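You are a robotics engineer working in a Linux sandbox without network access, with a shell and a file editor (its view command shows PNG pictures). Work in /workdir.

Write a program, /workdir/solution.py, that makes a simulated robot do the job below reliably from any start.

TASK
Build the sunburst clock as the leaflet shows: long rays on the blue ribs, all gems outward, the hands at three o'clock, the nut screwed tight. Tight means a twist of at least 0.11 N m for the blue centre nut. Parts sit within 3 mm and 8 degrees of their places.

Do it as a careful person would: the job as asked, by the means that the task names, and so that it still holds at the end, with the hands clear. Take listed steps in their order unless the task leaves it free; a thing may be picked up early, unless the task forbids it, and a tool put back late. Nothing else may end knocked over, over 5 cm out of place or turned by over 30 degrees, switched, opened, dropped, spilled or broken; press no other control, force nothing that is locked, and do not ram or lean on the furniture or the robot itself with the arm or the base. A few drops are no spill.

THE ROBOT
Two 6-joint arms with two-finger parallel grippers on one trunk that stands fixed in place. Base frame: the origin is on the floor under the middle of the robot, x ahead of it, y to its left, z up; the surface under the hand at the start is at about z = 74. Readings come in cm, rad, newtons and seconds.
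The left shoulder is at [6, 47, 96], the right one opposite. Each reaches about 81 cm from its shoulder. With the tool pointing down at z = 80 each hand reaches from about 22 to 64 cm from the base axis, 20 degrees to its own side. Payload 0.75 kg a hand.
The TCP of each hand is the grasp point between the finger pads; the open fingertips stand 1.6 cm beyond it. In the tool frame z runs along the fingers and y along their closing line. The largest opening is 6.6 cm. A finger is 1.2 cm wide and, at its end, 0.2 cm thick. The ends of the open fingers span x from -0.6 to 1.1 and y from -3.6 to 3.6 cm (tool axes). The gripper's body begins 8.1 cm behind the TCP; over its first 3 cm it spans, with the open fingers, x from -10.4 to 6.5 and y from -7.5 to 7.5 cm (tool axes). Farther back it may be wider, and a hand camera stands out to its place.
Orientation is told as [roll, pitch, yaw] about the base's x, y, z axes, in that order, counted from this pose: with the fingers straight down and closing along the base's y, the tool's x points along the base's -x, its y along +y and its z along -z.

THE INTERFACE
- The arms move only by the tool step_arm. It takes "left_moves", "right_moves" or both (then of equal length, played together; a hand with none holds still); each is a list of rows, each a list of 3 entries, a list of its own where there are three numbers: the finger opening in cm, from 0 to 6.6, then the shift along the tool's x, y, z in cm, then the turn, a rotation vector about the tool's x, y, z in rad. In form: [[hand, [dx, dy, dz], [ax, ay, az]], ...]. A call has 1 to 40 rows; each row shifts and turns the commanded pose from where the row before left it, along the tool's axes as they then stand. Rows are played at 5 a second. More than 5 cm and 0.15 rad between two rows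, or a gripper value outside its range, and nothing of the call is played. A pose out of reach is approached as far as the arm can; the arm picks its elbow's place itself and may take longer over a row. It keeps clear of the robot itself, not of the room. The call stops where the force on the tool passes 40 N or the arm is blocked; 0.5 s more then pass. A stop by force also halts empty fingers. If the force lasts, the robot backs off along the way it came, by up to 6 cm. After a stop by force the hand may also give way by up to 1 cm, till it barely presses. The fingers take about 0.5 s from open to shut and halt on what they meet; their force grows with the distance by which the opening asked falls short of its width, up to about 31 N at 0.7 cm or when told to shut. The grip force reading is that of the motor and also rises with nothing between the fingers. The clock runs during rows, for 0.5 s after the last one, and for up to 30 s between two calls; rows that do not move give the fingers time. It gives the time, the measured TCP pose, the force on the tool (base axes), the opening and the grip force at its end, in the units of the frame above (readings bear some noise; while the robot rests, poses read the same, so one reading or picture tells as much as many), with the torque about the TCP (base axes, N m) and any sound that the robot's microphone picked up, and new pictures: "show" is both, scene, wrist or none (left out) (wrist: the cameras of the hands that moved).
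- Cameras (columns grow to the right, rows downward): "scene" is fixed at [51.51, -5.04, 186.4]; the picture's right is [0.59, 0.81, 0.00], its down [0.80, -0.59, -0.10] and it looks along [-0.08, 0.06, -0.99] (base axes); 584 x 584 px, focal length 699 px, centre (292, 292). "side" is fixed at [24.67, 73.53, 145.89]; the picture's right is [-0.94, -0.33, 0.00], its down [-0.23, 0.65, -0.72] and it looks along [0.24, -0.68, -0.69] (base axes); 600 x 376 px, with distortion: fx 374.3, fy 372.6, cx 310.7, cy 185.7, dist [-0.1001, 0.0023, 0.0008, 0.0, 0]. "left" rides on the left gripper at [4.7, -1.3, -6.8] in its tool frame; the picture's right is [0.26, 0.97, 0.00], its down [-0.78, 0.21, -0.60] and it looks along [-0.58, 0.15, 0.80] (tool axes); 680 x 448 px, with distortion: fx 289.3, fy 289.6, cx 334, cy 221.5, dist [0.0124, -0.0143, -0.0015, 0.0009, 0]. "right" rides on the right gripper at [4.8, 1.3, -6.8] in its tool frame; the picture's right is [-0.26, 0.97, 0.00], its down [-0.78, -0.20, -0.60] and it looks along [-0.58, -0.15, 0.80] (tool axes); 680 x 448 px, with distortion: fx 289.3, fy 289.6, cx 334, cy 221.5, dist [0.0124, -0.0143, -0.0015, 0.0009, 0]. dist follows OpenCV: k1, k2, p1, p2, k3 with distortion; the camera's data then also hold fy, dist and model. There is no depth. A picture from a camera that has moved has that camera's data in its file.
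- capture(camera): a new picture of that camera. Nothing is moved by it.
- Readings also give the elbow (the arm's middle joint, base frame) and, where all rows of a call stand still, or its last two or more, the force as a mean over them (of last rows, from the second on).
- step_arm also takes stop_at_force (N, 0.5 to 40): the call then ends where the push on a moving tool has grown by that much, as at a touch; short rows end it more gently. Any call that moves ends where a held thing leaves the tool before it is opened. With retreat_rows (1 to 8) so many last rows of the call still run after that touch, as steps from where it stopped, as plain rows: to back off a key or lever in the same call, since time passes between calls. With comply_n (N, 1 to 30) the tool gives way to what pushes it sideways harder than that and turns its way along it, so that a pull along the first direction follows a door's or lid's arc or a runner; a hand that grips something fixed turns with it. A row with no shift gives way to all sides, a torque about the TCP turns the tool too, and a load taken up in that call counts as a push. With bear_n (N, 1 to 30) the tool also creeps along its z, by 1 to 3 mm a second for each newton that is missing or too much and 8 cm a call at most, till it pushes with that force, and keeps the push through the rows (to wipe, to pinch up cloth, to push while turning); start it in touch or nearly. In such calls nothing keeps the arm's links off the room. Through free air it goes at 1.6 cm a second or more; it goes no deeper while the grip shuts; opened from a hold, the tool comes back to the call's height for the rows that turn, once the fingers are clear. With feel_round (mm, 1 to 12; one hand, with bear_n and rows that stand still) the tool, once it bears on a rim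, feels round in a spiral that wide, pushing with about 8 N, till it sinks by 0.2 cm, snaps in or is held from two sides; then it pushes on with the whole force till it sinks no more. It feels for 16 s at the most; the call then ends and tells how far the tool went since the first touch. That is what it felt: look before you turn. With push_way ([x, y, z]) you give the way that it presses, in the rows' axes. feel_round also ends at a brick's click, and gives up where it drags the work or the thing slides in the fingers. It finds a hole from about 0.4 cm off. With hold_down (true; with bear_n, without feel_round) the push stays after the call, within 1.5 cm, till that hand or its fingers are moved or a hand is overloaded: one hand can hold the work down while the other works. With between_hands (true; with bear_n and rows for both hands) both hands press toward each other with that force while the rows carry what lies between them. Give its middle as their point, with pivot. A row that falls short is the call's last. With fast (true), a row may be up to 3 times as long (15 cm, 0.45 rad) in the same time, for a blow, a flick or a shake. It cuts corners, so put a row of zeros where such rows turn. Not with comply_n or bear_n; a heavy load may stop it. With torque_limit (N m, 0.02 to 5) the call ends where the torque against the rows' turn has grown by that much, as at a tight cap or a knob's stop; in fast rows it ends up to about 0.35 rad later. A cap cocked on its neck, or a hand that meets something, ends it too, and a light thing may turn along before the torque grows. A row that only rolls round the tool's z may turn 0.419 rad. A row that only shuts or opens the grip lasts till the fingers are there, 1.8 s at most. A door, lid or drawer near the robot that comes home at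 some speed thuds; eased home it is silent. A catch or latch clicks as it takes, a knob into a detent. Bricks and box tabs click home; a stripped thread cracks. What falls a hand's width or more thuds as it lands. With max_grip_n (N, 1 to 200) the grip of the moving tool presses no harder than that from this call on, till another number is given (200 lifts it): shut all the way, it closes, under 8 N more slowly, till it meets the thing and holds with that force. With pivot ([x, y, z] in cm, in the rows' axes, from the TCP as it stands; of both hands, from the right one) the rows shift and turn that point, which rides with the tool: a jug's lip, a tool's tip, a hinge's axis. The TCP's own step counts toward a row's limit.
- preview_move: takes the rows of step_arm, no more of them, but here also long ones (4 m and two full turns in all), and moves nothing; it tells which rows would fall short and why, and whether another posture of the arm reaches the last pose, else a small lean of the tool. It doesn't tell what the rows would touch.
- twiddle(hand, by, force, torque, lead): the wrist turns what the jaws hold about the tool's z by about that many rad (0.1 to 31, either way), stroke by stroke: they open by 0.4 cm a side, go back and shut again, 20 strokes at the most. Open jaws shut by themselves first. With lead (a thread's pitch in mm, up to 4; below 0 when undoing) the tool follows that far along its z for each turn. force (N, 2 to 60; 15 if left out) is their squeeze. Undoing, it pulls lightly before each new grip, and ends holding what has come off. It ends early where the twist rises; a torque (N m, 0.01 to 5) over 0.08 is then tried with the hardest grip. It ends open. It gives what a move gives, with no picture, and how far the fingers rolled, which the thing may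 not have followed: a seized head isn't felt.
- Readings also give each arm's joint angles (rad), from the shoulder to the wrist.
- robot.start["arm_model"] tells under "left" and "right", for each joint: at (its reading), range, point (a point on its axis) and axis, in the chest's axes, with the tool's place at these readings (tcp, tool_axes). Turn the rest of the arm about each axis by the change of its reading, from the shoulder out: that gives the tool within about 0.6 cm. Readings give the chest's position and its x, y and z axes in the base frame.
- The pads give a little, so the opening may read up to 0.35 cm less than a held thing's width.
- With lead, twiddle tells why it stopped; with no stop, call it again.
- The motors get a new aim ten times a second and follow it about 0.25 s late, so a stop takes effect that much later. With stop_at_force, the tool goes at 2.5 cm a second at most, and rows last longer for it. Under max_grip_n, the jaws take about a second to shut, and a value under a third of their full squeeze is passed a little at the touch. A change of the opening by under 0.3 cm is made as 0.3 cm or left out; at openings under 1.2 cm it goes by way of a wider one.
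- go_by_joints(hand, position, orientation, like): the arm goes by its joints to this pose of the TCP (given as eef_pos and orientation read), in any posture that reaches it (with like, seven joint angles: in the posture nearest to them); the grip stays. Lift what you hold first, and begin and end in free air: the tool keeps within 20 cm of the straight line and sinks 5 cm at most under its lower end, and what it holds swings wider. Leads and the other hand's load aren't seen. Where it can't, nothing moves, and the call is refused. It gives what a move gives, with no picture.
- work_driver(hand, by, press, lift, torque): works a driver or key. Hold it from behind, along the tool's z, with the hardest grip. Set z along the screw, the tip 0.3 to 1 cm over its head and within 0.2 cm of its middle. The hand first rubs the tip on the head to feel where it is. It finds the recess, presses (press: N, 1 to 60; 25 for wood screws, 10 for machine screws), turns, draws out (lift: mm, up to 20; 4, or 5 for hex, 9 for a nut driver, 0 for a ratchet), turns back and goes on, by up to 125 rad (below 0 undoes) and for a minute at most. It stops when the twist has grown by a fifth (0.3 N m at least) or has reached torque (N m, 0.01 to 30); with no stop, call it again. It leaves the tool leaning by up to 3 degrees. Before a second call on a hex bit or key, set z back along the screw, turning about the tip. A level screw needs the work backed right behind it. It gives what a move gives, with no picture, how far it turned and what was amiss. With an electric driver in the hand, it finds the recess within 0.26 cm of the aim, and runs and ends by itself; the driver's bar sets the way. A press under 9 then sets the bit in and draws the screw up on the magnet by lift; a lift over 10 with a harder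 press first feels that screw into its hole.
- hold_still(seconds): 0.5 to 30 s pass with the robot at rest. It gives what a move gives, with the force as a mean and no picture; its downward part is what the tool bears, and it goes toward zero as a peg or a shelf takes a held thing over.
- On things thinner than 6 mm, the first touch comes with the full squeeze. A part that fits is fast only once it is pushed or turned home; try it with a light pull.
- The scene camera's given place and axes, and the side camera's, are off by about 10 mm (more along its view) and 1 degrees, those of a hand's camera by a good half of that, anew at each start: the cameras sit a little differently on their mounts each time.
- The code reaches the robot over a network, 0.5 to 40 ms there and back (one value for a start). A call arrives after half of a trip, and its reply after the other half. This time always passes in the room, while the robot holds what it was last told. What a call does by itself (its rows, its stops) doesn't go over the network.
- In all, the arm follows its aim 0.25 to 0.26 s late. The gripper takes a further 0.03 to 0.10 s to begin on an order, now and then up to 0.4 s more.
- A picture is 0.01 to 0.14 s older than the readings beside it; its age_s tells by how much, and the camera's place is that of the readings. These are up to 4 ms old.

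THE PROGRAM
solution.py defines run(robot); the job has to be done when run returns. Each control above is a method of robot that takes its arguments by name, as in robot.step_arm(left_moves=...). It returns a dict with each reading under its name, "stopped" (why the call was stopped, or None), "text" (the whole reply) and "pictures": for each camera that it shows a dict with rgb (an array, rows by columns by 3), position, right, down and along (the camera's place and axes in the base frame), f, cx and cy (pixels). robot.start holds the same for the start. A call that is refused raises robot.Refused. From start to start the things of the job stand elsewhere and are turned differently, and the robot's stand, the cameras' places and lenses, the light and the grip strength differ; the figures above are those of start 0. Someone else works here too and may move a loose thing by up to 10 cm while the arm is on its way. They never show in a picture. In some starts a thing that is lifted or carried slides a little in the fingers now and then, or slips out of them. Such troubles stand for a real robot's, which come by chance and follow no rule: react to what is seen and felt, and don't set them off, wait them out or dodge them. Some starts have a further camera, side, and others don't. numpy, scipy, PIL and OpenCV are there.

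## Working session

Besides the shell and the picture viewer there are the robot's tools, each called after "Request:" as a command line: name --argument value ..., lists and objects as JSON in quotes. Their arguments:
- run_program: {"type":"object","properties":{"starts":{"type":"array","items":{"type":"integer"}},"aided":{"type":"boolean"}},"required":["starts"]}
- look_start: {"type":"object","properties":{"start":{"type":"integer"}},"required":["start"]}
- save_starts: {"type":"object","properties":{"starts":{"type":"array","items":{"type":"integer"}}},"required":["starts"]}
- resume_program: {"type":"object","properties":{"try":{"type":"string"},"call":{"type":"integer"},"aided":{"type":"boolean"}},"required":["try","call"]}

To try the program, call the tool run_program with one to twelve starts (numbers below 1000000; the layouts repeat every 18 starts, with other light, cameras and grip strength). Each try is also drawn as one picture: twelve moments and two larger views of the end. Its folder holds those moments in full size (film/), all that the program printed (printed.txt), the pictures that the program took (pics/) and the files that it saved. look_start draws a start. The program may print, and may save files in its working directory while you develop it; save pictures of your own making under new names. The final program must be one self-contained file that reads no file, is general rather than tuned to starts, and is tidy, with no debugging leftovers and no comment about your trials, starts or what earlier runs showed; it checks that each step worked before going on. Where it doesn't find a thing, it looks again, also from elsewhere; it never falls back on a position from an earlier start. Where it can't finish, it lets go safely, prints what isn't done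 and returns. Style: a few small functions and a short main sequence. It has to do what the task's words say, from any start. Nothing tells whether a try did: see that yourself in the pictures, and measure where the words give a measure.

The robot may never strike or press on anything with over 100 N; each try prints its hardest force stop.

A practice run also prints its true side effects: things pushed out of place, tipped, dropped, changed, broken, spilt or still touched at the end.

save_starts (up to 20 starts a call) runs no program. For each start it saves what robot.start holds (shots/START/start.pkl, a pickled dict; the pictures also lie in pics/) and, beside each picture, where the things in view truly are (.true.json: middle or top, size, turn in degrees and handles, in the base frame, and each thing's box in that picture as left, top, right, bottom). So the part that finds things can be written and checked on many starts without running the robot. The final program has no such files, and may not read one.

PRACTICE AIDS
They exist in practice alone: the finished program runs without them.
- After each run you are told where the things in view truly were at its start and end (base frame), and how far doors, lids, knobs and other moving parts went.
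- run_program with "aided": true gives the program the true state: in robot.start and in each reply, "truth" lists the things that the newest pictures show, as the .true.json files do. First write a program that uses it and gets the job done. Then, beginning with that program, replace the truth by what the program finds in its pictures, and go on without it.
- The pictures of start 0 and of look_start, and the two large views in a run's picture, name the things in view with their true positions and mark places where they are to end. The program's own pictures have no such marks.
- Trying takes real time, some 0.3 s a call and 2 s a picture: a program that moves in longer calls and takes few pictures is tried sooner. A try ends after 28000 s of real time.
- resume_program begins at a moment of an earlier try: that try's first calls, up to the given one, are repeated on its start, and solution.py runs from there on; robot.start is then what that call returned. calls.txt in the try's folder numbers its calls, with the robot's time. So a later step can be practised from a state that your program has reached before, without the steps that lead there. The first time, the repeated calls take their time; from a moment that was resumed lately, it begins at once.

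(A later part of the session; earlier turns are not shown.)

```bash
cd /workdir; sed -n '291,$p' src/d_job.py; cat src/z_shim.py
```

```text
        seen = fit([view], CLOCK, guess, (0.5, 0.5, 2, 0.005, 0.005, 0.05), 4)
        if seen.support < 0.5:
            raise Stuck("the clock body is not to be seen")
        self.bench.clock, shots = guess, {arm: [] for arm in self.arms}
        for arm in self.arms:
            for tool in clock_views(arm, guess):
                self.travel(arm, tool, margin=3)
                shots[arm].append((arm.joints, arm.picture()))
        self.bench.clock = calibrate(self.arms, guess, shots)
        self.scene_shift = self.bench.clock @ inv(seen.pose)
        view.place = self.scene_shift @ view.place
        self.bench.find_parts([view])

    def survey(self, closely=False):
        """Finds the loose parts anew: with the scene camera, or with the hands' cameras."""
        views = [] if closely else [self.scene()]
        for y in (-42, -26, -10, 6, 22, 38) * closely:
            arm = self.arms[y < 0]
            self.travel(arm, self.bench.clock @ pose(-8, y + 2, 17) @ turn(y=-0.45) @ DOWN, opening=OPEN)
            views.append(arm.look())
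        self.bench.find_parts(views)
        self.pending = None

    def inspect(self, parts):
        """Measures built parts from three sides. Returns their fits."""
        arm, views = self.active or self.arms[0], []
        for tool in clock_views(arm, self.bench.clock)[::3]:
            self.travel(arm, tool, margin=3, opening=OPEN)
            views.append(arm.look())
        return list(self.bench.measure_built(parts, views))

    def recheck(self, parts):
        """Counts built parts as loose again unless they prove to be home. Tells whether all do."""
        bench = self.bench
        faulty = [(part, found.pose) for part, found in zip(parts, self.inspect(parts))
                  if found.support < 0.35 or (abs(twist(inv(bench.clock @ part.pose) @ found.pose)) > PLAY).any()]
        for part, at in faulty:
            bench.reject(part, at)
            self.pending = None
        return not faulty

    def use(self, arm):
        """Only one arm is over the table at a time."""
        if self.active not in (None, arm):
            self.travel(self.active, self.active.home)
        self.active = arm

    def travel(self, arm, tool, margin=2.0, drop=0.0, opening=None):
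        """Goes up, across and down to a tool pose, no higher than it takes to clear everything."""
        self.use(arm)
        points = np.vstack([gripper_points(max(arm.opening, opening or 0)), *([corners(self.held.shapes)] if self.held else [])])
        level = max(arm.aimed[2, 3], tool[2, 3] + drop)
        ends = np.array([raised(m, level - m[2, 3]) for m in (arm.aimed, tool)])
        path = arm.forward(arm.line(*arm.inverse(ends), 0.7))
        up, over = raised(ends, max(self.bench.terrain(margin=1.5).depth(path, points).max() + margin, 0))
        stops = [up] * 2 * (apart(up, arm.aimed) > 0.3).item() + [over] * 2 * (apart(over, tool) > 0.3).item()
        arm.move(*stops, tool, opening=opening, wait=2)
        if apart(arm.tool, arm.aimed) > 1.5:
            arm.rebase()

    def find(self, part, seat):
        """Looks at a part from above till it is well in the picture. Returns the views."""
        for _ in range(3):
            way, supposed = route(self.arms, self.bench, part, seat), replace(part)
            above = part.pose @ way.tool
            above[:3, 3] = part.pose[:3, 3] - above[:3, :3] @ (-2.3, -3 * np.sign(way.arm.mount[1, 3]), 9.5)
            self.travel(way.arm, above, opening=OPEN)
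            view = self.bench.blank(way.arm.look())
            self.bench.locate(part, [view])
            if part.kind is supposed.kind.upright and apart(part.pose, supposed.pose) < 1.8:
                break
        if part.kind in RAYS and gem_showing(view, part.kind, part.pose) < GEM_SEEN:
            return self.find_top(part, view)
        return [view]

    def find_top(self, part, first_view):
        """Looks at a fallen ray from one side to learn which way its top faces. Returns the views."""
        ray, part.kind = part.kind, FALLEN[part.kind]
        tools = levelled(part.pose, part.pose[2, 3]) @ FLIPS @ turn(z=np.pi / 2) @ turn(y=-0.25) @ DOWN @ pose(4.5, 0, -14)
        costs = np.array([arm.strain(tools, 0) for arm in self.arms])
        i, side = np.unravel_index(costs.argmin(), costs.shape)
        self.travel(self.arms[i], tools[side], opening=OPEN)
        views = [first_view, self.arms[i].look()]
        self.bench.locate(part, views)
        facing = max(gem_showing(views[1], ray, at) for at in part.pose @ FLIPS[side] @ turn(x=np.pi / 2) @ FLIPS)
        part.pose = part.pose @ FLIPS[side if facing > GEM_SEEN else 1 - side]
        return views

    def pick(self, part, seat):
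        """Looks at a part twice and grips it. Returns its route, or None if it is on its seat already."""
        bench, wanted = self.bench, part.kind.upright
        views = self.find(part, seat)
        if bench.accept(part, slack=2.5) and (part.kind is NUT or self.recheck([part])):
            return None
        way = route(self.arms, bench, part, seat)
        if part.kind.upright is not wanted or way.cost > IMPOSSIBLE:
            bench.mistaken.append(Part(wanted, part.pose))
            raise Mishap(f"no {wanted.name} can be taken from there")
        arm = way.arm
        self.travel(arm, raised(part.pose @ way.tool, HOVER), drop=2.5, opening=part.kind.width + 1.4)
        bench.locate(part, views[:1] + [arm.look()])
        arm.take(part.pose @ way.tool)
        bench.loose.remove(part)
        self.held = Part(part.kind, inv(way.grip))
        self.held.pose[[0, 2], 3] = (inv(arm.tool) @ part.pose)[[0, 2], 3]
        self.check_grip()
        return way

    def check_grip(self):
        if abs(self.active.width - self.held.kind.width) > 0.4:
            raise Mishap(f"the {self.held.kind.name} is not in the hand")

    def look_at_held(self):
        """Measures the held part, which may have slid, and the clock. Returns the part's pose in the hand."""
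        self.check_grip()
        view, pad = self.active.look(), self.active.tool @ PAD
        shapes = placed(self.held.shapes, inv(PAD))
        still = fit([view], shapes, pad, (0.25, 0.06, 0.15, 0.015, 0.05, 0.03), 8)
        slid = fit([view], shapes, pad, (0.8, 0.06, 0.5, 0.015, 0.2, 0.03), 40)
        found = slid if slid.score > 1.15 * still.score + 10 else still
        if found.support < 0.3 or apart(found.pose, pad) > 0.8:
            raise Mishap(f"the {self.held.kind.name} has slid too far in the hand")
        self.bench.follow_clock(view.hide(shapes, found.pose))
        return inv(self.active.tool) @ found.pose @ inv(PAD) @ self.held.pose

    def seat(self, seat):
        """Lowers the held part onto its seat. Returns the height left, or None if it will not go on."""
        arm, kind, in_hand = self.active, self.held.kind, self.held.pose

        def tool():
            tools = rolled(kind, self.bench.clock @ seat) @ inv(in_hand)
            return tools[(arm.strain(tools, HOVER) + 20 * np.abs(kind.rolls)).argmin()]

        for _ in range(3):
            self.travel(arm, raised(tool(), kind.entry + HOVER), margin=1.2, drop=2.0)
            in_hand = self.look_at_held()
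            if norm(arm.wrist(tool())) > REACH:
                break
            height = lower(arm, tool(), kind.entry)
            if height < max(kind.entry - 0.6, SEATED):
                return height
        return None

    def put_down(self, spot=None):
        """Lays the held part on a spot of the mat, or else on the handiest free one."""
        arm, kind, grip = self.active, self.held.kind, inv(self.held.pose)
        if spot is None:
            spots = self.bench.free_spots(self.held)
            costs = hold_costs([arm], spots @ grip, HOVER, self.bench.terrain(), gripper_points(kind.width + 1.3))[0]
            spot = spots[(costs + 0.05 * apart(spots, arm.tool)).argmin()]
        self.travel(arm, raised(spot @ grip, HOVER), drop=2.5)
        for height in (0.7, -0.1):
            arm.glide(raised(spot @ grip, height))
        part = self.let_go()
        part.kind, part.pose = kind.upright, levelled(spot, self.bench.clock[2, 3] + MAT - kind.upright.bottom)
        return part

    def let_go(self):
        """Opens the hand and draws it back. Returns the part, which now counts as loose."""
        arm, part = self.active, replace(self.held, pose=self.active.tool @ self.held.pose)
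        self.held = None
        self.bench.loose.append(part)
        arm.grip(part.kind.width + 1.0)
        back = pose(*-1.5 * arm.tool[:2, 2] * (part.kind is not part.kind.upright)) @ arm.aimed
        arm.move(back, raised(back, 5), step=2.5, wait=2)
        return part

    def fit_next(self, kind):
        """Brings one part of a kind to its seat, or a step nearer to it."""
        parts = [part for part in self.bench.loose if part.kind.upright is kind]
        if not parts:
            raise Mishap(f"no {kind.name} is to be seen")
        part, seat = self.pending or choose(self.arms, self.bench, parts, self.active)
        self.pending = None
        way = self.pick(part, seat)
        if way is None:
            return
        direct = way.spot is None and not (kind is DIAL and self.bench.on_clock(part))   # the rays get a look first
        turns = stroke(way.arm, self.bench.clock @ seat, way.grip) if kind is NUT and direct else [np.eye(4)]
        height = self.seat(seat @ turns[0]) if direct else None
        if height is None:
            self.pending = self.put_down(way.spot), seat
            return
        if kind is NUT:
            with suppress(Mishap):
                screw(way.arm, self.bench.clock @ seat, turns)
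        part = self.let_go()
        found = fit([way.arm.look()], kind.shapes, self.bench.clock @ seat, (0.3, 0.3, 0.15, 0.03, 0.08, 0.08), 10)
        part.pose = found.pose
        if height > SEATED or found.support < 0.4 or not self.bench.accept(part, slack=1.5):
            self.pending = part, seat

    @property
    def nut(self):
        return raised(self.bench.clock @ NUT.seats[0], -THREAD / 2)

    def turn_nut(self, arm, grip, turns):
        """Looks at the nut, grips it for a stroke and lets go. Tells whether it came tight."""
        self.travel(arm, raised(self.nut @ turns[0] @ grip, HOVER + THREAD), margin=0.5, opening=NUT.width + 1.2)
        view = arm.look()
        self.bench.follow_clock(view)
        found = fit([view], NUT.shapes, self.nut, (0.15, 0.15, 0.4, 0.02, 0.02, 0.3), 10)
        if found.support < 0.3:
            self.bench.built.pop()
            raise Mishap("the nut has come off the post")
        arm.take(self.nut @ turns[0] @ grip)
        tight = screw(arm, self.nut, turns)
        arm.grip(NUT.width + 1.2)
        if tight and found.pose[2, 3] > self.nut[2, 3]:
            raise Mishap("the nut jams high on its thread")
        return tight

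    def drag(self):
        """The angle by which the nut has taken the hands along, clockwise."""
        hands = [part for part in self.bench.built if part.kind in (HOUR, MINUTE)]
        return max(-twist(inv(self.bench.clock @ part.pose) @ found.pose)[5]
                   for part, found in zip(hands, self.inspect(hands)))

    def tighten(self):
        """Screws the nut down till two strokes running find it tight. That takes the hands along in their
        play; easing the nut by a few degrees brings them back, and leaves it about twice as tight as asked."""
        arms = sorted(self.arms, key=lambda arm: arm is not self.active)
        arm, grip = max(product(arms, grips(NUT)[0][:7]), key=lambda choice: len(stroke(choice[0], self.nut, choice[1])))
        turns = stroke(arm, self.nut, grip)
        if any(all(self.turn_nut(arm, grip, turns) for _ in range(2)) for _ in range(200 // len(turns))):
            drag = self.drag()
            for _ in range(3):
                if drag > ASKEW:
                    self.turn_nut(arm, grip, turns[1::-1])
                    drag = self.drag()
            self.tight = drag < 1.5 * ASKEW

    def free_hand(self):
        """Gets the active hand empty and clear, whatever it was doing."""
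        arm = self.active
        if self.held and abs(arm.width - self.held.kind.width) < 0.4:
            self.put_down()
        elif arm:
            self.held = None
            arm.grip(min(arm.width + 1, OPEN))
            arm.move(raised(arm.tool, 4), step=2.5)

    def next_step(self, doubtful):
        """The rays are rechecked when in doubt and before the dial goes on, unless it lies over them."""
        bench = self.bench
        covered = DIAL not in bench.missing() or any(p.kind is DIAL and bench.on_clock(p) for p in bench.loose)
        if bench.built and not covered and (doubtful or bench.missing()[0] is DIAL):
            self.recheck(bench.built[:])
        self.fit_next(bench.missing()[0]) if bench.missing() else self.tighten()

    def steps_left(self):
        return [f"fit the {kind.name}" for kind in self.bench.missing()] + ["tighten the nut"] * (not self.tight)

    def build(self):
        """Does one step after another, looking round anew after each mishap."""
        fewest, vain_rounds, upset = len(self.steps_left()), 0, False
        while self.steps_left():
            try:
                if upset:
                    self.free_hand()
                    self.survey(closely=vain_rounds % 4 == 3)
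                upset = False
                self.next_step(doubtful=vain_rounds % 4 == 3)
            except Mishap:
                upset = True
            left = len(self.steps_left())
            vain_rounds, fewest = (vain_rounds + 1) * (left >= fewest), min(left, fewest)
            if vain_rounds > 10:
                raise Stuck("a step fails again and again")

    def withdraw(self):
        """Lets go of whatever is held and takes the hands clear."""
        for _ in range(3):
            with suppress(Mishap, self.robot.Refused):
                self.free_hand()
                return self.use(None)


def run(robot):
    job = Job(robot)
    try:
        job.start()
        job.build()
    except (Stuck, Mishap, robot.Refused) as reason:
        print(f"Stopped because {reason}. Not done:", ", ".join(job.steps_left()))
    job.withdraw()


# ---- development shim
import pickle as _pk, time as _tm, sys as _sys, traceback as _tb
np.set_printoptions(precision=2, suppress=True, linewidth=200)
class _Log:
    def __init__(s, robot):
        s.robot, s.start, s.Refused = robot, robot.start, robot.Refused
        s.f = open('log.pkl', 'wb'); s.n = 0; s.put('start', {}, robot.start)
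    def put(s, name, kw, r):
        s.last = r if 'time' in r else getattr(s, 'last', dict(time=0)); r = dict(r); pics = {}
        for c, p in (r.get('pictures') or {}).items():
            p['n'] = (s.n, c); p = dict(p); p['png'] = cv2.imencode('.png', p.pop('rgb')[:, :, ::-1])[1].tobytes(); pics[c] = p
        r['pictures'] = pics
        _pk.dump(dict(n=s.n, call=name, kw=kw, reply=r, wall=_tm.time()), s.f); s.f.flush(); s.n += 1
        if name != 'start':
            extra = [l for l in r.get('text', '').split('\n') if l and not l.startswith(('left_', 'right_', 'chest', 'time', 'left joints', 'right joints')) and 'pics/' not in l]
            if r.get('stopped') or (extra and name != 'capture'): _say('!!', name, r.get('stopped'), extra)
    def __getattr__(s, name):
        def call(**kw):
            r = getattr(s.robot, name)(**kw); s.put(name, kw, r); return r
        return call
_L = None
def _say(*a): print(f'[{_L.n - 1} {_L.last["time"]:.0f}s]', *a, file=_T, flush=True)
def _rec(**k): _pk.dump(dict(n=_L.n - 1, **k), _F); _F.flush()
def _tw(m): t = twist(m); return np.r_[t[:3], np.degrees(t[3:])]
def _wrap(owner, name, after=None, before=None):
    old = getattr(owner, name)
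    def new(*a, **k):
        if before: before(*a, **k)
        r = old(*a, **k)
        if after: after(r, *a, **k)
        return r
    setattr(owner, name, new)
def _kname(k): return k.name + ('' if k.upright is k else '~')
def _kindname(shapes):
    for k in [*ORDER, *FALLEN.values()]:
        if k.shapes is shapes: return _kname(k)
    return 'clock' if len(shapes) >= len(CLOCK) else 'gem' if len(shapes) == 1 and len(shapes[0][0]) == 24 else 'held'
def _state(job):
    K = [*ORDER, *FALLEN.values()]; P = lambda p: p and (K.index(p.kind), p.pose)
    return dict(clock=job.bench.clock, arms=[(a.offsets, a.mount, a.aim, a.lead, a.opening) for a in job.arms], active=job.active and job.active.side, shift=job.scene_shift,
             loose=[P(p) for p in job.bench.loose], built=[P(p) for p in job.bench.built], held=P(job.held))
def _restore(robot, run, n):
    f = open(f'/workdir/runs/{run}/fits.pkl', 'rb'); start = _pk.load(open(f'/workdir/runs/{run}/log.pkl', 'rb'))['reply']
    while True:
        st = _pk.load(f)
        if st['what'] == 'state' and st['n'] == n: break
    now, robot.start = robot.start, start; job = Job(robot); robot.start = now
    K = [*ORDER, *FALLEN.values()]; P = lambda p: p and Part(K[p[0]], p[1])
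    job.bench = Bench(st['clock']); job.scene_shift = st['shift']; job.bench.loose = [P(p) for p in st['loose']]; job.held = P(st['held'])
    job.bench.built = [Part(K[k], min(K[k].seats, key=lambda s: norm(s - m))) for k, m in st['built']]
    for a, v in zip(job.arms, st['arms']):
        a.offsets, a.mount, a.aim, a.lead, a.opening = v; a.read(now)
        if a.side == st['active']: job.active = a
    return job
def _install():
    me = type('M', (), {'__getattr__': lambda s, n: globals()[n], '__setattr__': lambda s, n, v: globals().__setitem__(n, v)})()
    _wrap(View, '__init__', lambda r, v, p, place: v.__dict__.update(n=p.get('n'), hidden=[]))
    _wrap(View, 'hide', lambda r, v, sh, fr: v.hidden.append((sh, fr)))
    def on_fit(r, views, shapes, guess, sigma, reach):
        name = _kindname(shapes); by = _sys._getframe(2).f_code.co_name
        _rec(what='fit', by=by, name=name, shapes=shapes, views=[(v.n, v.place, list(v.hidden)) for v in views], guess=guess, sigma=sigma, reach=reach, pose=r.pose, support=r.support, score=r.score)
        _say('      fit', by, name, len(views), f'sup {r.support:.2f} sc {r.score:.0f}', 'at', r.pose[:3, 3], 'moved', _tw(inv(guess) @ r.pose))
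    _wrap(me, 'fit', on_fit)
    _wrap(me, 'adjust', lambda r, arms, *a: _say('adjust', _tw(r), *[(np.degrees(x.offsets), x.mount[:3, 3]) for x in arms]))
    _wrap(Bench, 'find_parts', lambda r, b, v: (_say('parts', len(b.built), 'built', ' '.join(f'{p.kind.name}({p.pose[0,3]:.1f},{p.pose[1,3]:.1f},{np.degrees(np.arctan2(p.pose[1,0],p.pose[0,0])):.0f})' for p in b.loose))))
    _wrap(Bench, 'locate', lambda r, b, p, v: _say('   located', _kname(p.kind), _tw(p.pose), 'tilt %.0f' % np.degrees(np.arccos(min(p.pose[2, 2], 1)))))
    _wrap(Bench, 'accept', lambda r, b, p, slack: r and _say('BUILT', p.kind.name, len(b.built), slack))
    _wrap(Bench, 'reject', lambda r, b, p, at: _say('REJECT', p.kind.name, _tw(inv(b.clock) @ at)))
    _wrap(Job, 'drag', lambda r, job: _say('DRAG %.1f' % np.degrees(r)))
    def on_glide(r, arm, tool, **k):
        e = arm.tool @ inv(tool); _say('      glide', arm.side, tool[:3, 3], 'err mm', 10 * (arm.tool[:3, 3] - tool[:3, 3]), 'deg', _tw(e)[3:], 'lag', 10 * (arm.tool[:3, 3] - arm.aimed[:3, 3]), 'F', arm.reply[arm.side + '_wrist_force'])
    _wrap(Arm, 'glide', on_glide)
    def on_move(r, arm, *tools, **k):
        fr = _sys._getframe(2)
        if fr.f_code.co_name == 'lower' and 'goal' in fr.f_locals:
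            t = fr.f_locals['tool']; _say('      stage', 'goal %.2f' % fr.f_locals['goal'], 'err mm', 10 * (t[:3, :3].T @ (arm.tool - t)[:3, 3])[:2], 'h %.2f' % (arm.tool - t)[2, 3], 'F', arm.reply[arm.side + '_wrist_force'])
        if fr.f_code.co_name == 'screw': _say('      turn', 'j6 %.2f/%.2f' % (arm.joints[5], arm.aim[5]), 'torque %.2f' % arm.torque)
    _wrap(Arm, 'move', on_move)
    _wrap(me, 'lower', lambda r, arm, tool, entry: _say('   lower %.2f' % r, 'span %.1f' % norm(arm.wrist(tool))))
    _wrap(Arm, 'grip', lambda r, arm, o: _say('   grip', o, arm.width, arm.tool[:3, 3]))
    _wrap(me, 'screw', lambda r, arm, axis, turns: _say('   screw', r, len(turns), 'torque %.2f' % arm.torque, 'nut', (inv(axis) @ arm.tool @ pose(0, 0, 1.8))[:3, 3], 'w', arm.width, 'tilt %.0f' % np.degrees(np.arccos(-arm.tool[2, 2]))))
    _wrap(Job, 'tighten', lambda r, job: _say('TIGHT', job.tight), before=lambda job: _rec(what='state', **_state(job)))
    _wrap(Arm, 'rebase', before=lambda arm: _say('   rebase', _tw(inv(arm.tool) @ arm.aimed)))
    _wrap(me, 'route', lambda r, arms, b, part, seat: _say('route', _kname(part.kind), part.pose[:3, 3], r.arm.side, 'grip', r.grip[:3, 3], 'tilt %.0f' % np.degrees(np.arccos(min(1, -r.grip[2, 2]))), 'to', seat[:2, 3], r.spot if r.spot is None else _tw(r.spot)))
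    _wrap(Job, 'put_down', lambda r, job, *a: _say('PUT DOWN', r.kind.name, r.pose[:3, 3]))
    _wrap(Job, 'fit_next', before=lambda job, kind: (_rec(what='state', **_state(job)), _say('NEXT', kind.name)))
    _wrap(Job, 'seat', before=lambda job, seat: _rec(what='state', **_state(job)))
    for e in (Mishap, Stuck): e.__init__ = lambda s, *a: _say(type(s).__name__.upper(), *a)
_run = run
def run(robot):
    global _L, _T, _F
    _T, _F = open('trace.txt', 'w'), open('fits.pkl', 'wb'); _L = _Log(robot); _install(); t = _tm.process_time()
    try: _run(_L)
    except Exception: _tb.print_exc(file=_T); _T.flush(); raise
    print('cpu', round(_tm.process_time() - t), 'sim', _L.last['time'], 'calls', _L.n)
```

```bash
cd /workdir; ls runs | tail -8; cat dev/tr.sh; cat dev/ed.py; cat dev/st.py; cat dev/truth.py; grep -v "fit \|glide\|stage" runs/023*43*/trace.txt | sed -n 1,400p | awk -F'[][ ]' '$2>=235 && $2<=375' | cut -c1-200
```

```text
021_start17
022_start8
023_start37
023_start39
023_start43
023_start49
023_start50
023_start51
#!/bin/bash
# tr.sh RUN [from] [to]: main events
awk -v a=${2:-0} -v b=${3:-99999} '{n=substr($1,2)+0} n>=a && n<=b' /workdir/runs/$1/trace.txt | grep -v "  turn \|fit measure \| gem 1\|glide\|stage\|fit check_rays\|follow_clock\|^\S* \S* route\|   grip\|stops so far: ., the hardest at .. N'\]$" | cut -c1-${W:-150}
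class Ed:
    def __init__(s,p): s.p='/workdir/src/'+p; s.t=open(s.p).read()
    def rep(s,a,b):
        assert s.t.count(a)==1,(s.t.count(a),a); s.t=s.t.replace(a,b)
    def between(s,a,b,new):
        assert s.t.count(a)==1,(s.t.count(a),a); i=s.t.index(a); j=s.t.index(b,i) if b else len(s.t); s.t=s.t[:i]+new+s.t[j:]
    def __enter__(s): return s
    def __exit__(s,e,*a):
        if not e: open(s.p,'w').write(s.t)
import sys,time,types; sys.path.insert(0,'/workdir/dev')
import base
exec(open('/workdir/src/main.py').read()); exec(open('/workdir/src/z_shim.py').read())
def restore(run,n):
    log=base.load('/workdir/runs/'+run); now=[l['reply'] for l in log[:n+1] if 'left_eef_pos' in l['reply']][-1]
    return _restore(types.SimpleNamespace(start=now),run,n)
"""truth.py RUN name-part from to: true poses whenever they change"""
import sys; sys.path.insert(0,'/workdir/dev')
import base,numpy as np
L=base.load('/workdir/runs/'+sys.argv[1]); seen=set()
for l in L:
    for t in l['reply'].get('truth') or []:
        k=(t['name'],tuple(np.round(t['centre'],1).tolist()),round(t['yaw']),round(t['tilt']))
        if sys.argv[2] in t['name'] and k not in seen:
            seen.add(k)
            if int(sys.argv[3])<=l['n']<=int(sys.argv[4]): print(l['n'],*k)
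[235 544s]    grip 2.3 2.28 [48.29 -3.54 78.98]
[237 546s] BUILT short ray 8 1.5
[237 546s] NEXT short ray
[237 546s] route short ray [ 25.45 -26.16  74.6 ] right grip [0.96 0.   1.23] tilt 6 to [-6.8  -3.92] None
[239 552s]    located short ray [ 25.59 -26.58  74.56   0.12   0.07 -98.61] tilt 0
[241 557s]    located short ray~ [ 25.6  -26.58  74.6    0.06  -0.05 -98.49] tilt 0
[241 557s] route short ray~ [ 25.6  -26.58  74.6 ] right grip [0.33 0.   1.5 ] tilt 0 to [-6.8  -3.92] [ 34.72 -21.36  75.89  -1.05 -81.72 158.91]
[243 563s]    located short ray~ [ 25.58 -26.61  74.63   0.05  -0.06  81.4 ] tilt 0
[246 566s]    grip 0 1.09 [ 25.94 -26.29  76.48]
[251 580s]    grip 2.2 2.11 [ 34.25 -22.87  76.97]
[252 582s] PUT DOWN short ray [ 34.72 -21.36  75.6 ]
[252 582s] NEXT short ray
[252 582s] route short ray [ 34.72 -21.36  75.6 ] right grip [-1.17  0.    1.22] tilt 0 to [-6.8  -3.92] None
[255 593s]    located short ray [ 34.59 -21.6   75.59  -0.13   0.   178.11] tilt 0
[258 604s]    located short ray~ [ 34.67 -21.64  75.71  -0.98   0.12 176.81] tilt 1
[258 604s] route short ray~ [ 34.67 -21.64  75.71] right grip [-0.33  0.    1.5 ] tilt 0 to [-6.8  -3.92] [ 34.72 -21.36  75.89 -19.44 -68.99 134.14]
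[261 614s]    located short ray~ [ 34.64 -21.67  75.67   0.14  -0.77  -2.74] tilt 1
[264 618s]    grip 0 1.19 [ 34.14 -21.77  77.07]
[268 628s]    grip 2.2 2.18 [ 34.75 -22.63  76.95]
[269 630s] PUT DOWN short ray [ 34.72 -21.36  75.6 ]
[269 630s] NEXT short ray
[269 630s] route short ray [ 34.72 -21.36  75.6 ] right grip [-1.17  0.    1.22] tilt 0 to [-6.8  -3.92] None
[271 637s]    located short ray [ 34.54 -21.94  75.57   0.03  -0.04 -29.78] tilt 0
[273 642s]    located short ray~ [ 34.55 -22.    75.68   0.01  -0.21 -30.09] tilt 0
[273 642s] route short ray~ [ 34.55 -22.    75.68] right grip [0.33 0.   1.5 ] tilt 0 to [-6.8  -3.92] [ 34.72 -21.36  75.89  -1.05 -81.72 158.91]
[275 647s]    located short ray~ [ 34.55 -22.02  75.67  -0.21  -0.09 149.73] tilt 0
[278 650s]    grip 0 1.09 [ 34.38 -21.86  77.26]
[283 665s]    grip 2.2 2.11 [ 34.5  -22.5   76.98]
[284 667s] PUT DOWN short ray [ 34.72 -21.36  75.6 ]
[290 682s] NEXT short ray
[290 682s] route short ray [ 34.72 -21.36  75.6 ] right grip [-1.17  0.    1.22] tilt 0 to [-6.8  -3.92] None
[292 688s]    located short ray [ 34.73 -21.78  75.63   0.2    0.03 178.46] tilt 0
[292 688s] route short ray [ 34.73 -21.78  75.63] right grip [-1.17  0.    1.22] tilt 0 to [-6.8  -3.92] None
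[294 691s]    located short ray [ 34.73 -21.84  75.61   0.04  -0.05 178.49] tilt 0
[297 695s]    grip 0 1.19 [ 35.82 -21.92  76.62]
[303 706s]    lower -0.05 span 48.7
[304 708s]    grip 2.3 2.31 [37.16 -9.74 78.67]
[306 710s] BUILT short ray 9 1.5
[306 710s] NEXT short ray
[306 710s] route short ray [34.45 23.59 75.6 ] left grip [-1.7  0.   1.3] tilt 6 to [-3.92  6.8 ] None
[309 726s]    located short ray [34.29 23.48 75.62 -0.15  0.02 -1.51] tilt 0
[309 726s] route short ray [34.29 23.48 75.62] left grip [-1.7  0.   1.3] tilt 6 to [-3.92  6.8 ] None
[311 730s]    located short ray [34.29 23.45 75.62 -0.19 -0.43 -1.74] tilt 0
[314 733s]    grip 0 1.19 [32.46 23.53 76.76]
[321 751s]    lower 0.18 span 56.7
[322 752s]    grip 2.3 2.31 [40.25 -1.48 78.97]
[324 754s] BUILT short ray 10 1.5
[324 754s] NEXT short ray
[324 754s] route short ray [31.2  16.84 75.6 ] left grip [-1.04  0.    1.23] tilt 6 to [-6.8   3.92] None
[326 758s]    located short ray [30.67 16.65 75.57 -0.06 -0.05 19.9 ] tilt 0
[326 758s] route short ray [30.67 16.65 75.57] left grip [-1.04  0.    1.23] tilt 6 to [-6.8   3.92] None
[328 761s]    located short ray [30.66 16.64 75.56 -0.15 -0.07 20.04] tilt 0
[331 765s]    grip 0 1.19 [29.75 16.37 76.8 ]
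[337 783s]    lower 0.19 span 56.8
[338 784s]    grip 2.3 2.28 [37.22 -3.09 78.78]
[340 786s] BUILT short ray 11 1.5
[340 786s] NEXT short ray
[340 786s] route short ray [26.45 36.34 74.6 ] left grip [-1.25 -0.    1.42] tilt 26 to [3.93 6.8 ] None
[342 790s]    located short ray [26.57 37.75 74.97 -3.13  8.46 64.32] tilt 9
[342 790s] route short ray [26.57 37.75 74.97] left grip [1.22 0.   1.19] tilt 19 to [3.93 6.8 ] None
[344 799s]    located short ray [ 26.64  37.45  74.6  -13.44  -1.15  65.8 ] tilt 13
[347 803s]    grip 0 1.12 [27.11 38.77 75.78]
[349 809s] MISHAP the short ray has slid too far in the hand
[353 816s]    grip 2.3 2.31 [49.6   9.34 76.61]
[354 818s] PUT DOWN short ray [50.33  8.21 75.6 ]
[356 824s] parts 11 built nut(42.4,26.6,10) dial(52.4,-28.9,-100) hour hand(46.6,-48.2,-165) minute hand(41.1,-43.2,0) short ray(50.9,7.1,120)
[356 824s] NEXT short ray
[356 824s] route short ray [50.89  7.09 75.6 ] left grip [0.44 0.   1.36] tilt 12 to [3.93 6.8 ] None
[358 832s]    located short ray [ 50.98   7.15  75.59   0.03  -0.02 118.95] tilt 0
[360 837s]    located short ray~ [ 50.92   7.18  75.59  -0.14  -0.06 119.01] tilt 0
[360 837s] route short ray~ [50.92  7.18 75.59] left grip [0.06 0.   1.64] tilt 12 to [3.93 6.8 ] [ 35.33   8.4   75.89 -53.21 -13.89  27.  ]
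[362 842s]    located short ray~ [ 50.94   7.24  75.56   0.02  -0.   -60.84] tilt 0
[365 846s]    grip 0 1.09 [50.92  7.25 77.1 ]
[366 850s] !! step_arm None ['left hand out of reach, approached as far as the arm can: row 17 (row 17: joint 4 at its end (1 is at the shoulder); short by 0.3 cm and 0.035 rad)']
[366 850s]    rebase [ 1.64  3.71  1.18 -1.56 -6.65 -7.54]
[366 850s] MISHAP a pose is out of reach
[370 856s]    grip 2.2 2.18 [33.    9.55 77.07]
[371 858s] PUT DOWN short ray [32.83  8.43 75.6 ]
[373 863s] parts 11 built nut(42.4,26.6,10) dial(52.4,-28.9,-100) hour hand(46.6,-48.2,-165) minute hand(41.1,-43.2,0) short ray(32.9,9.1,0)
[373 863s] NEXT short ray
[373 863s] route short ray [32.89  9.09 75.6 ] right grip [-1.44  0.    1.36] tilt 12 to [3.93 6.8 ] None
[375 871s]    located short ray [32.72  9.05 75.59 -0.06  0.18  0.89] tilt 0
[375 871s] route short ray [32.72  9.05 75.59] right grip [-1.44  0.    1.36] tilt 12 to [3.93 6.8 ] None
```

```bash
cd /workdir; python3 dev/truth.py 023_start43 "short" 236 300; echo; awk '{n=substr($1,2)+0} n>=252 && n<=275' runs/023_start43/trace.txt | cut -c1-190 | grep -v "fit measure" | head -90; cat dev/fv.py
```

```text
246 short ray (26.0, -26.6, 74.7) 171 89
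247 short ray (35.3, -21.0, 83.6) 89 150
248 short ray (35.0, -21.1, 77.9) 88 150
249 short ray (35.2, -21.3, 76.5) 89 150
250 short ray (35.1, -21.3, 75.8) 88 149
251 short ray (35.1, -21.5, 75.7) 87 173
252 short ray (35.1, -21.6, 75.6) 88 177
264 short ray (35.1, -21.7, 75.6) 88 177
265 short ray (34.8, -20.9, 78.0) -122 125
266 short ray (35.3, -21.1, 76.7) -122 126
267 short ray (35.3, -21.3, 76.1) -122 125
268 short ray (35.3, -21.3, 75.8) -120 123
269 short ray (35.0, -21.7, 75.6) -109 90
278 short ray (35.1, -21.7, 75.7) -63 90
279 short ray (34.5, -20.7, 81.9) 99 66
280 short ray (34.9, -20.8, 78.2) 89 36
281 short ray (35.1, -21.1, 76.8) 89 36
282 short ray (35.1, -21.1, 76.0) 89 36
283 short ray (35.1, -21.3, 76.0) 89 26
284 short ray (35.1, -21.7, 75.8) 89 0
297 short ray (35.2, -21.8, 75.8) 89 1
298 short ray (36.6, -9.9, 81.0) 119 1
300 short ray (36.9, -10.3, 79.8) 120 1

[252 582s] PUT DOWN short ray [ 34.72 -21.36  75.6 ]
[252 582s] NEXT short ray
[252 582s] route short ray [ 34.72 -21.36  75.6 ] right grip [-1.17  0.    1.22] tilt 0 to [-6.8  -3.92] None
[255 593s]       fit <genexpr> gem 1 sup 0.05 sc -1 at [ 34.68 -21.61  75.56] moved [-0.08  0.01 -0.02 -0.09 -0.01  0.11]
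[255 593s]       fit <genexpr> gem 1 sup 0.00 sc -9 at [ 34.5  -21.62  75.57] moved [-0.09 -0.03 -0.    0.05  0.04 -0.16]
[255 593s]       fit <genexpr> gem 1 sup 0.00 sc -9 at [ 34.49 -21.61  75.58] moved [-0.08 -0.01 -0.01  0.08  0.   -0.17]
[255 593s]       fit <genexpr> gem 1 sup 0.10 sc -2 at [ 34.68 -21.63  75.58] moved [-0.09  0.03 -0.01  0.14  0.01  0.01]
[255 593s]    located short ray [ 34.59 -21.6   75.59  -0.13   0.   178.11] tilt 0
[255 593s]       fit <genexpr> gem 1 sup 0.10 sc -1 at [ 34.68 -21.61  75.57] moved [-0.09  0.02 -0.01 -0.06  0.14  0.07]
[258 604s]    located short ray~ [ 34.67 -21.64  75.71  -0.98   0.12 176.81] tilt 1
[258 604s]       fit <genexpr> gem 1 sup 0.15 sc -1 at [ 34.67 -21.64  75.71] moved [ 0.  0.  0.  0. -0.  0.]
[258 604s]       fit <genexpr> gem 1 sup 0.00 sc -2 at [ 34.61 -21.64  75.7 ] moved [-0.07  0.01 -0.   -0.02 -0.03  0.04]
[258 604s] route short ray~ [ 34.67 -21.64  75.71] right grip [-0.33  0.    1.5 ] tilt 0 to [-6.8  -3.92] [ 34.72 -21.36  75.89 -19.44 -68.99 134.14]
[261 614s]    located short ray~ [ 34.64 -21.67  75.67   0.14  -0.77  -2.74] tilt 1
[262 615s]       glide right [ 34.29 -21.66  77.87] err mm [-0.45  0.94  0.16] deg [ 0.3  -0.15 -0.34] lag [1.25 4.14 4.74] F [1.0, 0.6, 2.6]
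[263 616s]       glide right [ 34.29 -21.66  77.17] err mm [-1.64 -0.96 -0.97] deg [-0.27  0.33  0.28] lag [-0.4   3.22  3.74] F [-0.8, 0.0, 3.2]
[264 618s]    grip 0 1.19 [ 34.14 -21.77  77.07]
[266 626s]       glide right [ 34.54 -22.59  77.41] err mm [1.24 0.36 0.52] deg [-0.19  0.19 -0.2 ] lag [-2.2   3.07  3.47] F [-2.0, -1.4, 4.6]
[267 627s]       glide right [ 34.54 -22.59  76.61] err mm [ 1.33 -1.    2.47] deg [ 0.16 -0.33 -0.43] lag [-0.89  2.05  5.94] F [-7.9, -6.1, 22.2]
[268 628s]    grip 2.2 2.18 [ 34.75 -22.63  76.95]
[269 630s] PUT DOWN short ray [ 34.72 -21.36  75.6 ]
[269 630s] NEXT short ray
[269 630s] route short ray [ 34.72 -21.36  75.6 ] right grip [-1.17  0.    1.22] tilt 0 to [-6.8  -3.92] None
[271 637s]       fit <genexpr> gem 1 sup 0.00 sc -7 at [ 34.61 -21.98  75.54] moved [-0.04  0.01 -0.02  0.06  0.09  0.08]
[271 637s]       fit <genexpr> gem 1 sup 0.00 sc -10 at [ 34.49 -21.9   75.55] moved [-0.05 -0.01  0.   -0.03  0.08 -0.09]
[271 637s]       fit <genexpr> gem 1 sup 0.00 sc -7 at [ 34.57 -21.97  75.57] moved [0. 0. 0. 0. 0. 0.]
[271 637s]       fit <genexpr> gem 1 sup 0.00 sc -10 at [ 34.49 -21.92  75.57] moved [-0.05 -0.01  0.    0.01 -0.05 -0.1 ]
[271 637s]    located short ray [ 34.54 -21.94  75.57   0.03  -0.04 -29.78] tilt 0
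[271 637s]       fit <genexpr> gem 1 sup 0.00 sc -10 at [ 34.47 -21.9   75.57] moved [-0.08 -0.    0.    0.01  0.06  0.09]
[273 642s]    located short ray~ [ 34.55 -22.    75.68   0.01  -0.21 -30.09] tilt 0
[273 642s]       fit <genexpr> gem 1 sup 0.20 sc 8 at [ 34.55 -22.    75.68] moved [ 0. -0.  0.  0.  0. -0.]
[273 642s]       fit <genexpr> gem 1 sup 0.25 sc 8 at [ 34.43 -21.92  75.69] moved [ 0.15 -0.01 -0.01 -0.03  0.04 -0.06]
[273 642s] route short ray~ [ 34.55 -22.    75.68] right grip [0.33 0.   1.5 ] tilt 0 to [-6.8  -3.92] [ 34.72 -21.36  75.89  -1.05 -81.72 158.91]
[275 647s]    located short ray~ [ 34.55 -22.02  75.67  -0.21  -0.09 149.73] tilt 0
"""python3 fv.py RUN cols scale w h sel...   sel: n (call number; best fit there) or by=name filter"""
import sys; sys.path.insert(0,'/workdir/dev')
from t1 import *
def loadall(path):
    out=[]; f=open(path,'rb')
    while True:
        try: out.append(pickle.load(f))
        except EOFError: return out
class Run:
    def __init__(s,run):
        run=run if '/' in run else '/workdir/runs/'+run
        s.log=base.load(run); s.recs=loadall(run+'/fits.pkl'); s.fits=[r for r in s.recs if r['what']=='fit' and r['views'][-1][0]]
    def view(s,n,place,hidden):
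        v=View(pic(s.log[n[0]]['reply']['pictures'][n[1]]),place)
        for h in hidden: v.hide(*h)
        return v
    def views(s,f): return [s.view(*v) for v in f['views']]
def montage(ims,cols,name='m'):
    while len(ims)%cols: ims.append(np.zeros_like(ims[0]))
    cv2.imwrite(f'/workdir/pics/{name}.png',np.vstack([np.hstack(ims[i:i+cols]) for i in range(0,len(ims),cols)]))
if __name__=='__main__':
    cols,sc,w,h=int(sys.argv[1]),float(sys.argv[2]),int(sys.argv[3]),int(sys.argv[4]); ims=[]
    for a in sys.argv[5:]:
        if '_start' in a: r=Run(a); continue
        if a.isdigit(): F=[max([f for f in r.fits if f['n']==int(a)],key=lambda f:f['score'])]
        else: F=[f for f in r.fits if all(k in f['by']+' '+f['name'] for k in a.split(','))]
        for f in F: ims.append(overlay(r.views(f)[-1],f['shapes'],f['pose'],sc,(w,h),f"{f['n']} {f['by']} {f['support']:.2f}",gamma=1))
    montage(ims,cols)
```

```bash
cd /workdir; awk '{n=substr($1,2)+0} n>=237 && n<=243' runs/023_start43/trace.txt | cut -c1-170; cd dev; python3 fv.py 3 2 400 300 023_start43 239 241 273 358 360; grep -c "~" ../runs/02[0-3]*/trace.txt
```

```text
[237 546s]       fit fit_next short ray 1 sup 0.98 sc 253 at [50.03 -2.61 77.74] moved [ 0.13  0.17  0.05  0.13 -3.04  0.32]
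[237 546s] BUILT short ray 8 1.5
[237 546s] NEXT short ray
[237 546s] route short ray [ 25.45 -26.16  74.6 ] right grip [0.96 0.   1.23] tilt 6 to [-6.8  -3.92] None
[239 552s]       fit measure short ray 1 sup 0.42 sc 41 at [ 23.35 -24.26  74.61] moved [ 0.09  0.11  0.01 -0.   -0.01  3.72]
[239 552s]       fit measure short ray 1 sup 0.44 sc 39 at [ 23.33 -24.24  74.67] moved [0.11 0.13 0.09 0.4  3.95 3.74]
[239 552s]       fit measure short ray 1 sup 0.40 sc 39 at [ 23.34 -24.21  74.61] moved [-0.14 -0.13  0.01  0.02  0.11  4.6 ]
[239 552s]       fit measure short ray 1 sup 0.39 sc 36 at [ 23.33 -24.24  74.65] moved [-0.11 -0.13  0.07  0.15 -2.87  4.53]
[239 552s]       fit measure short ray 1 sup 0.83 sc 101 at [ 25.57 -26.59  74.6 ] moved [-0.05  0.07 -0.    0.18 -0.08  1.76]
[239 552s]       fit measure short ray 1 sup 0.84 sc 108 at [ 25.61 -26.55  74.36] moved [-0.    0.04 -0.29  1.87 -3.14  2.39]
[239 552s]       fit measure short ray 1 sup 0.79 sc 111 at [ 25.59 -26.58  74.56] moved [ 0.03 -0.06 -0.03  0.02  0.11  1.39]
[239 552s]       fit measure short ray 1 sup 0.80 sc 110 at [ 25.6  -26.54  74.49] moved [-0.01 -0.05 -0.16 -0.75  2.92  1.88]
[239 552s]       fit <genexpr> gem 1 sup 0.00 sc -5 at [ 23.35 -24.26  74.61] moved [-0.  0.  0.  0. -0.  0.]
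[239 552s]       fit <genexpr> gem 1 sup 0.00 sc -7 at [ 23.36 -24.21  74.61] moved [0.01 0.02 0.   0.05 0.05 0.13]
[239 552s]       fit <genexpr> gem 1 sup 0.00 sc -7 at [ 25.58 -26.6   74.59] moved [-0.01 -0.01 -0.   -0.    0.08 -0.04]
[239 552s]       fit <genexpr> gem 1 sup 0.00 sc -10 at [ 25.59 -26.58  74.56] moved [ 0.  0.  0.  0.  0. -0.]
[239 552s]    located short ray [ 25.59 -26.58  74.56   0.12   0.07 -98.61] tilt 0
[239 552s]       fit <genexpr> gem 1 sup 0.00 sc -10 at [ 25.59 -26.58  74.56] moved [ 0.  0.  0.  0.  0. -0.]
[241 557s]       fit measure short ray~ 2 sup 0.97 sc 224 at [ 25.6  -26.58  74.6 ] moved [-0.    0.01 -0.06  0.07  0.01  0.12]
[241 557s]       fit measure short ray~ 2 sup 0.98 sc 225 at [ 25.6  -26.58  74.58] moved [0.01 0.02 0.02 0.85 0.14 0.1 ]
[241 557s]    located short ray~ [ 25.6  -26.58  74.6    0.06  -0.05 -98.49] tilt 0
[241 557s]       fit <genexpr> gem 1 sup 0.25 sc 12 at [ 25.6  -26.48  74.63] moved [ 0.1   0.03 -0.01  0.04  0.09  0.21]
[241 557s]       fit <genexpr> gem 1 sup 0.15 sc 7 at [ 25.59 -26.7   74.6 ] moved [ 0.13 -0.    0.01 -0.07 -0.03 -0.04]
[241 557s] route short ray~ [ 25.6  -26.58  74.6 ] right grip [0.33 0.   1.5 ] tilt 0 to [-6.8  -3.92] [ 34.72 -21.36  75.89  -1.05 -81.72 158.91]
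[243 563s]       fit measure short ray~ 2 sup 0.93 sc 293 at [ 25.58 -26.61  74.63] moved [-0.03  0.02 -0.03  0.   -0.07 -0.1 ]
[243 563s]       fit measure short ray~ 2 sup 0.93 sc 293 at [ 25.61 -26.6   74.6 ] moved [-0.02 -0.01 -0.   -2.43 -0.78 -0.06]
[243 563s]    located short ray~ [ 25.58 -26.61  74.63   0.05  -0.06  81.4 ] tilt 0
../runs/020_start0/trace.txt:0
../runs/021_start0/trace.txt:0
../runs/021_start17/trace.txt:3
../runs/022_start8/trace.txt:0
../runs/023_start37/trace.txt:0
../runs/023_start39/trace.txt:0
../runs/023_start43/trace.txt:41
../runs/023_start49/trace.txt:0
../runs/023_start50/trace.txt:0
../runs/023_start51/trace.txt:0
```

View /workdir/pics/m.png

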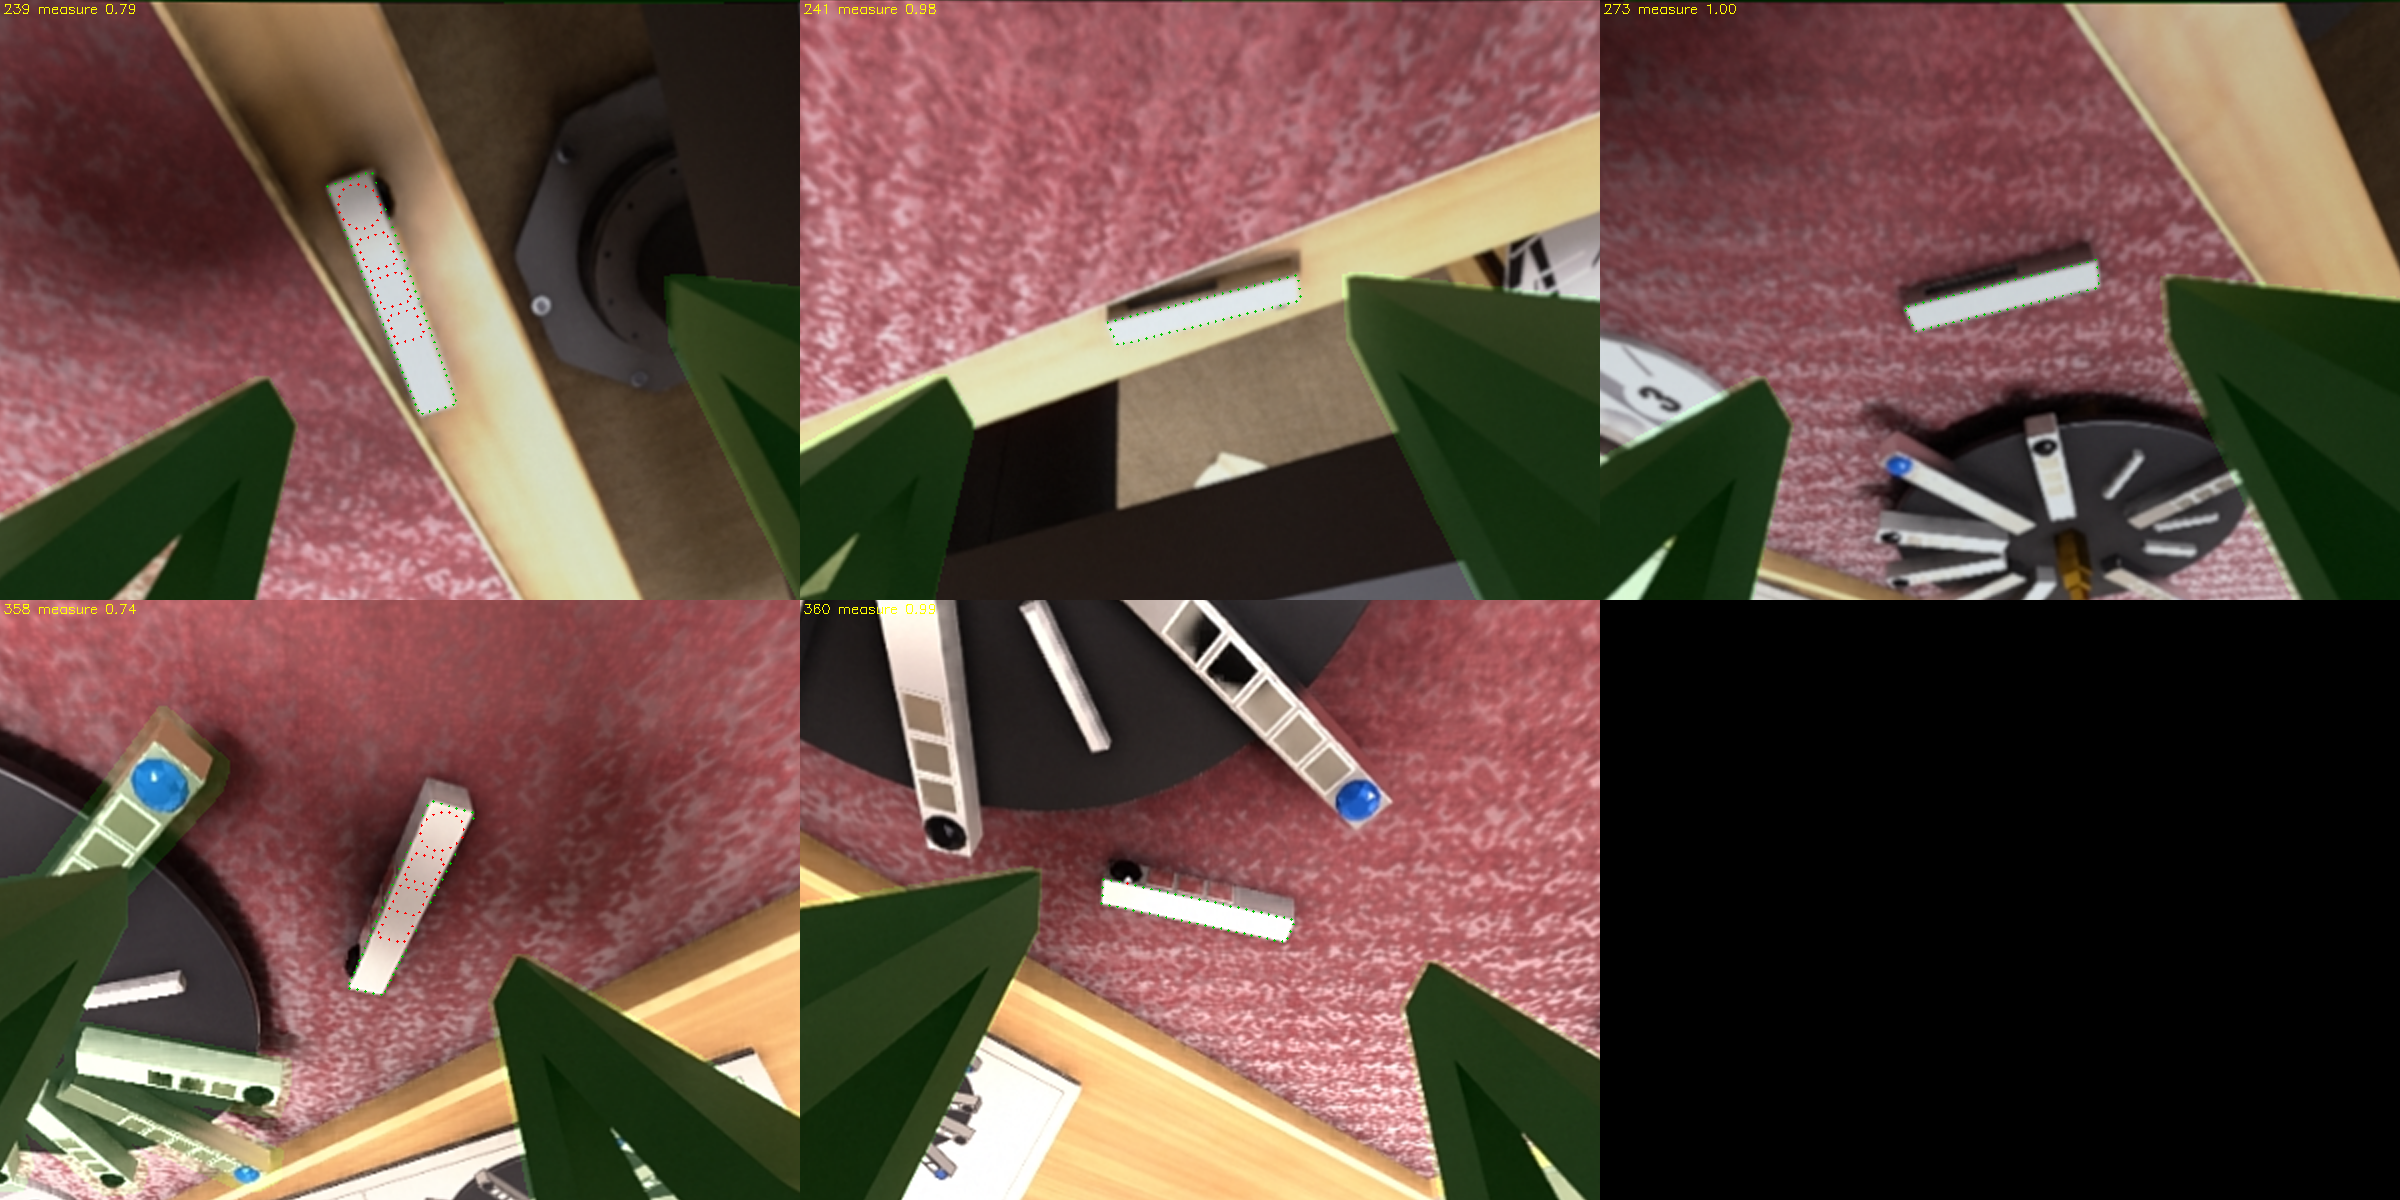

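```bash
cd /workdir; grep -A3 "located .* ray~" runs/0[12]*/trace.txt | grep " gem 1" | awk '{print $1,$10}' | sed 's/runs.//;s/trace.txt//' | awk '{a[$1]=a[$1]" "$2} END{for(k in a) print k,a[k]}' | sort | tail -40; echo; echo upright; for f in runs/023*/trace.txt; do grep -A1 "located .* ray " $f | grep " gem 1" | awk '{printf "%s ", $10}'; echo; done
```

```text
019_start18/-[151  16 9
019_start25/-[137  -5 -2
023_start43/-[241  12 7
023_start43/-[258  -1 -2
023_start43/-[273  8 8
023_start43/-[360  15 -1
023_start43/-[68  1 -7 14
023_start43/-[78  1 -7 13

upright
24 21 28 21 27 34 23 23 34 27 30 21 35 31 30 22 
24 23 15 28 41 25 31 28 25 27 26 24 27 27 26 
24 23 -5 -4 34 30 20 29 23 32 34 29 33 -10 -1 -10 20 36 29 20 -9 18 
20 20 20 19 17 26 16 28 31 30 40 29 27 30 33 23 26 30 30 30 42 30 30 28 41 30 
40 28 23 14 28 23 33 29 29 39 29 33 23 30 28 37 29 23 40 36 
22 25 31 35 33 34 28 38 27 29 24 37 33 22 36 41 26 43 25 
```

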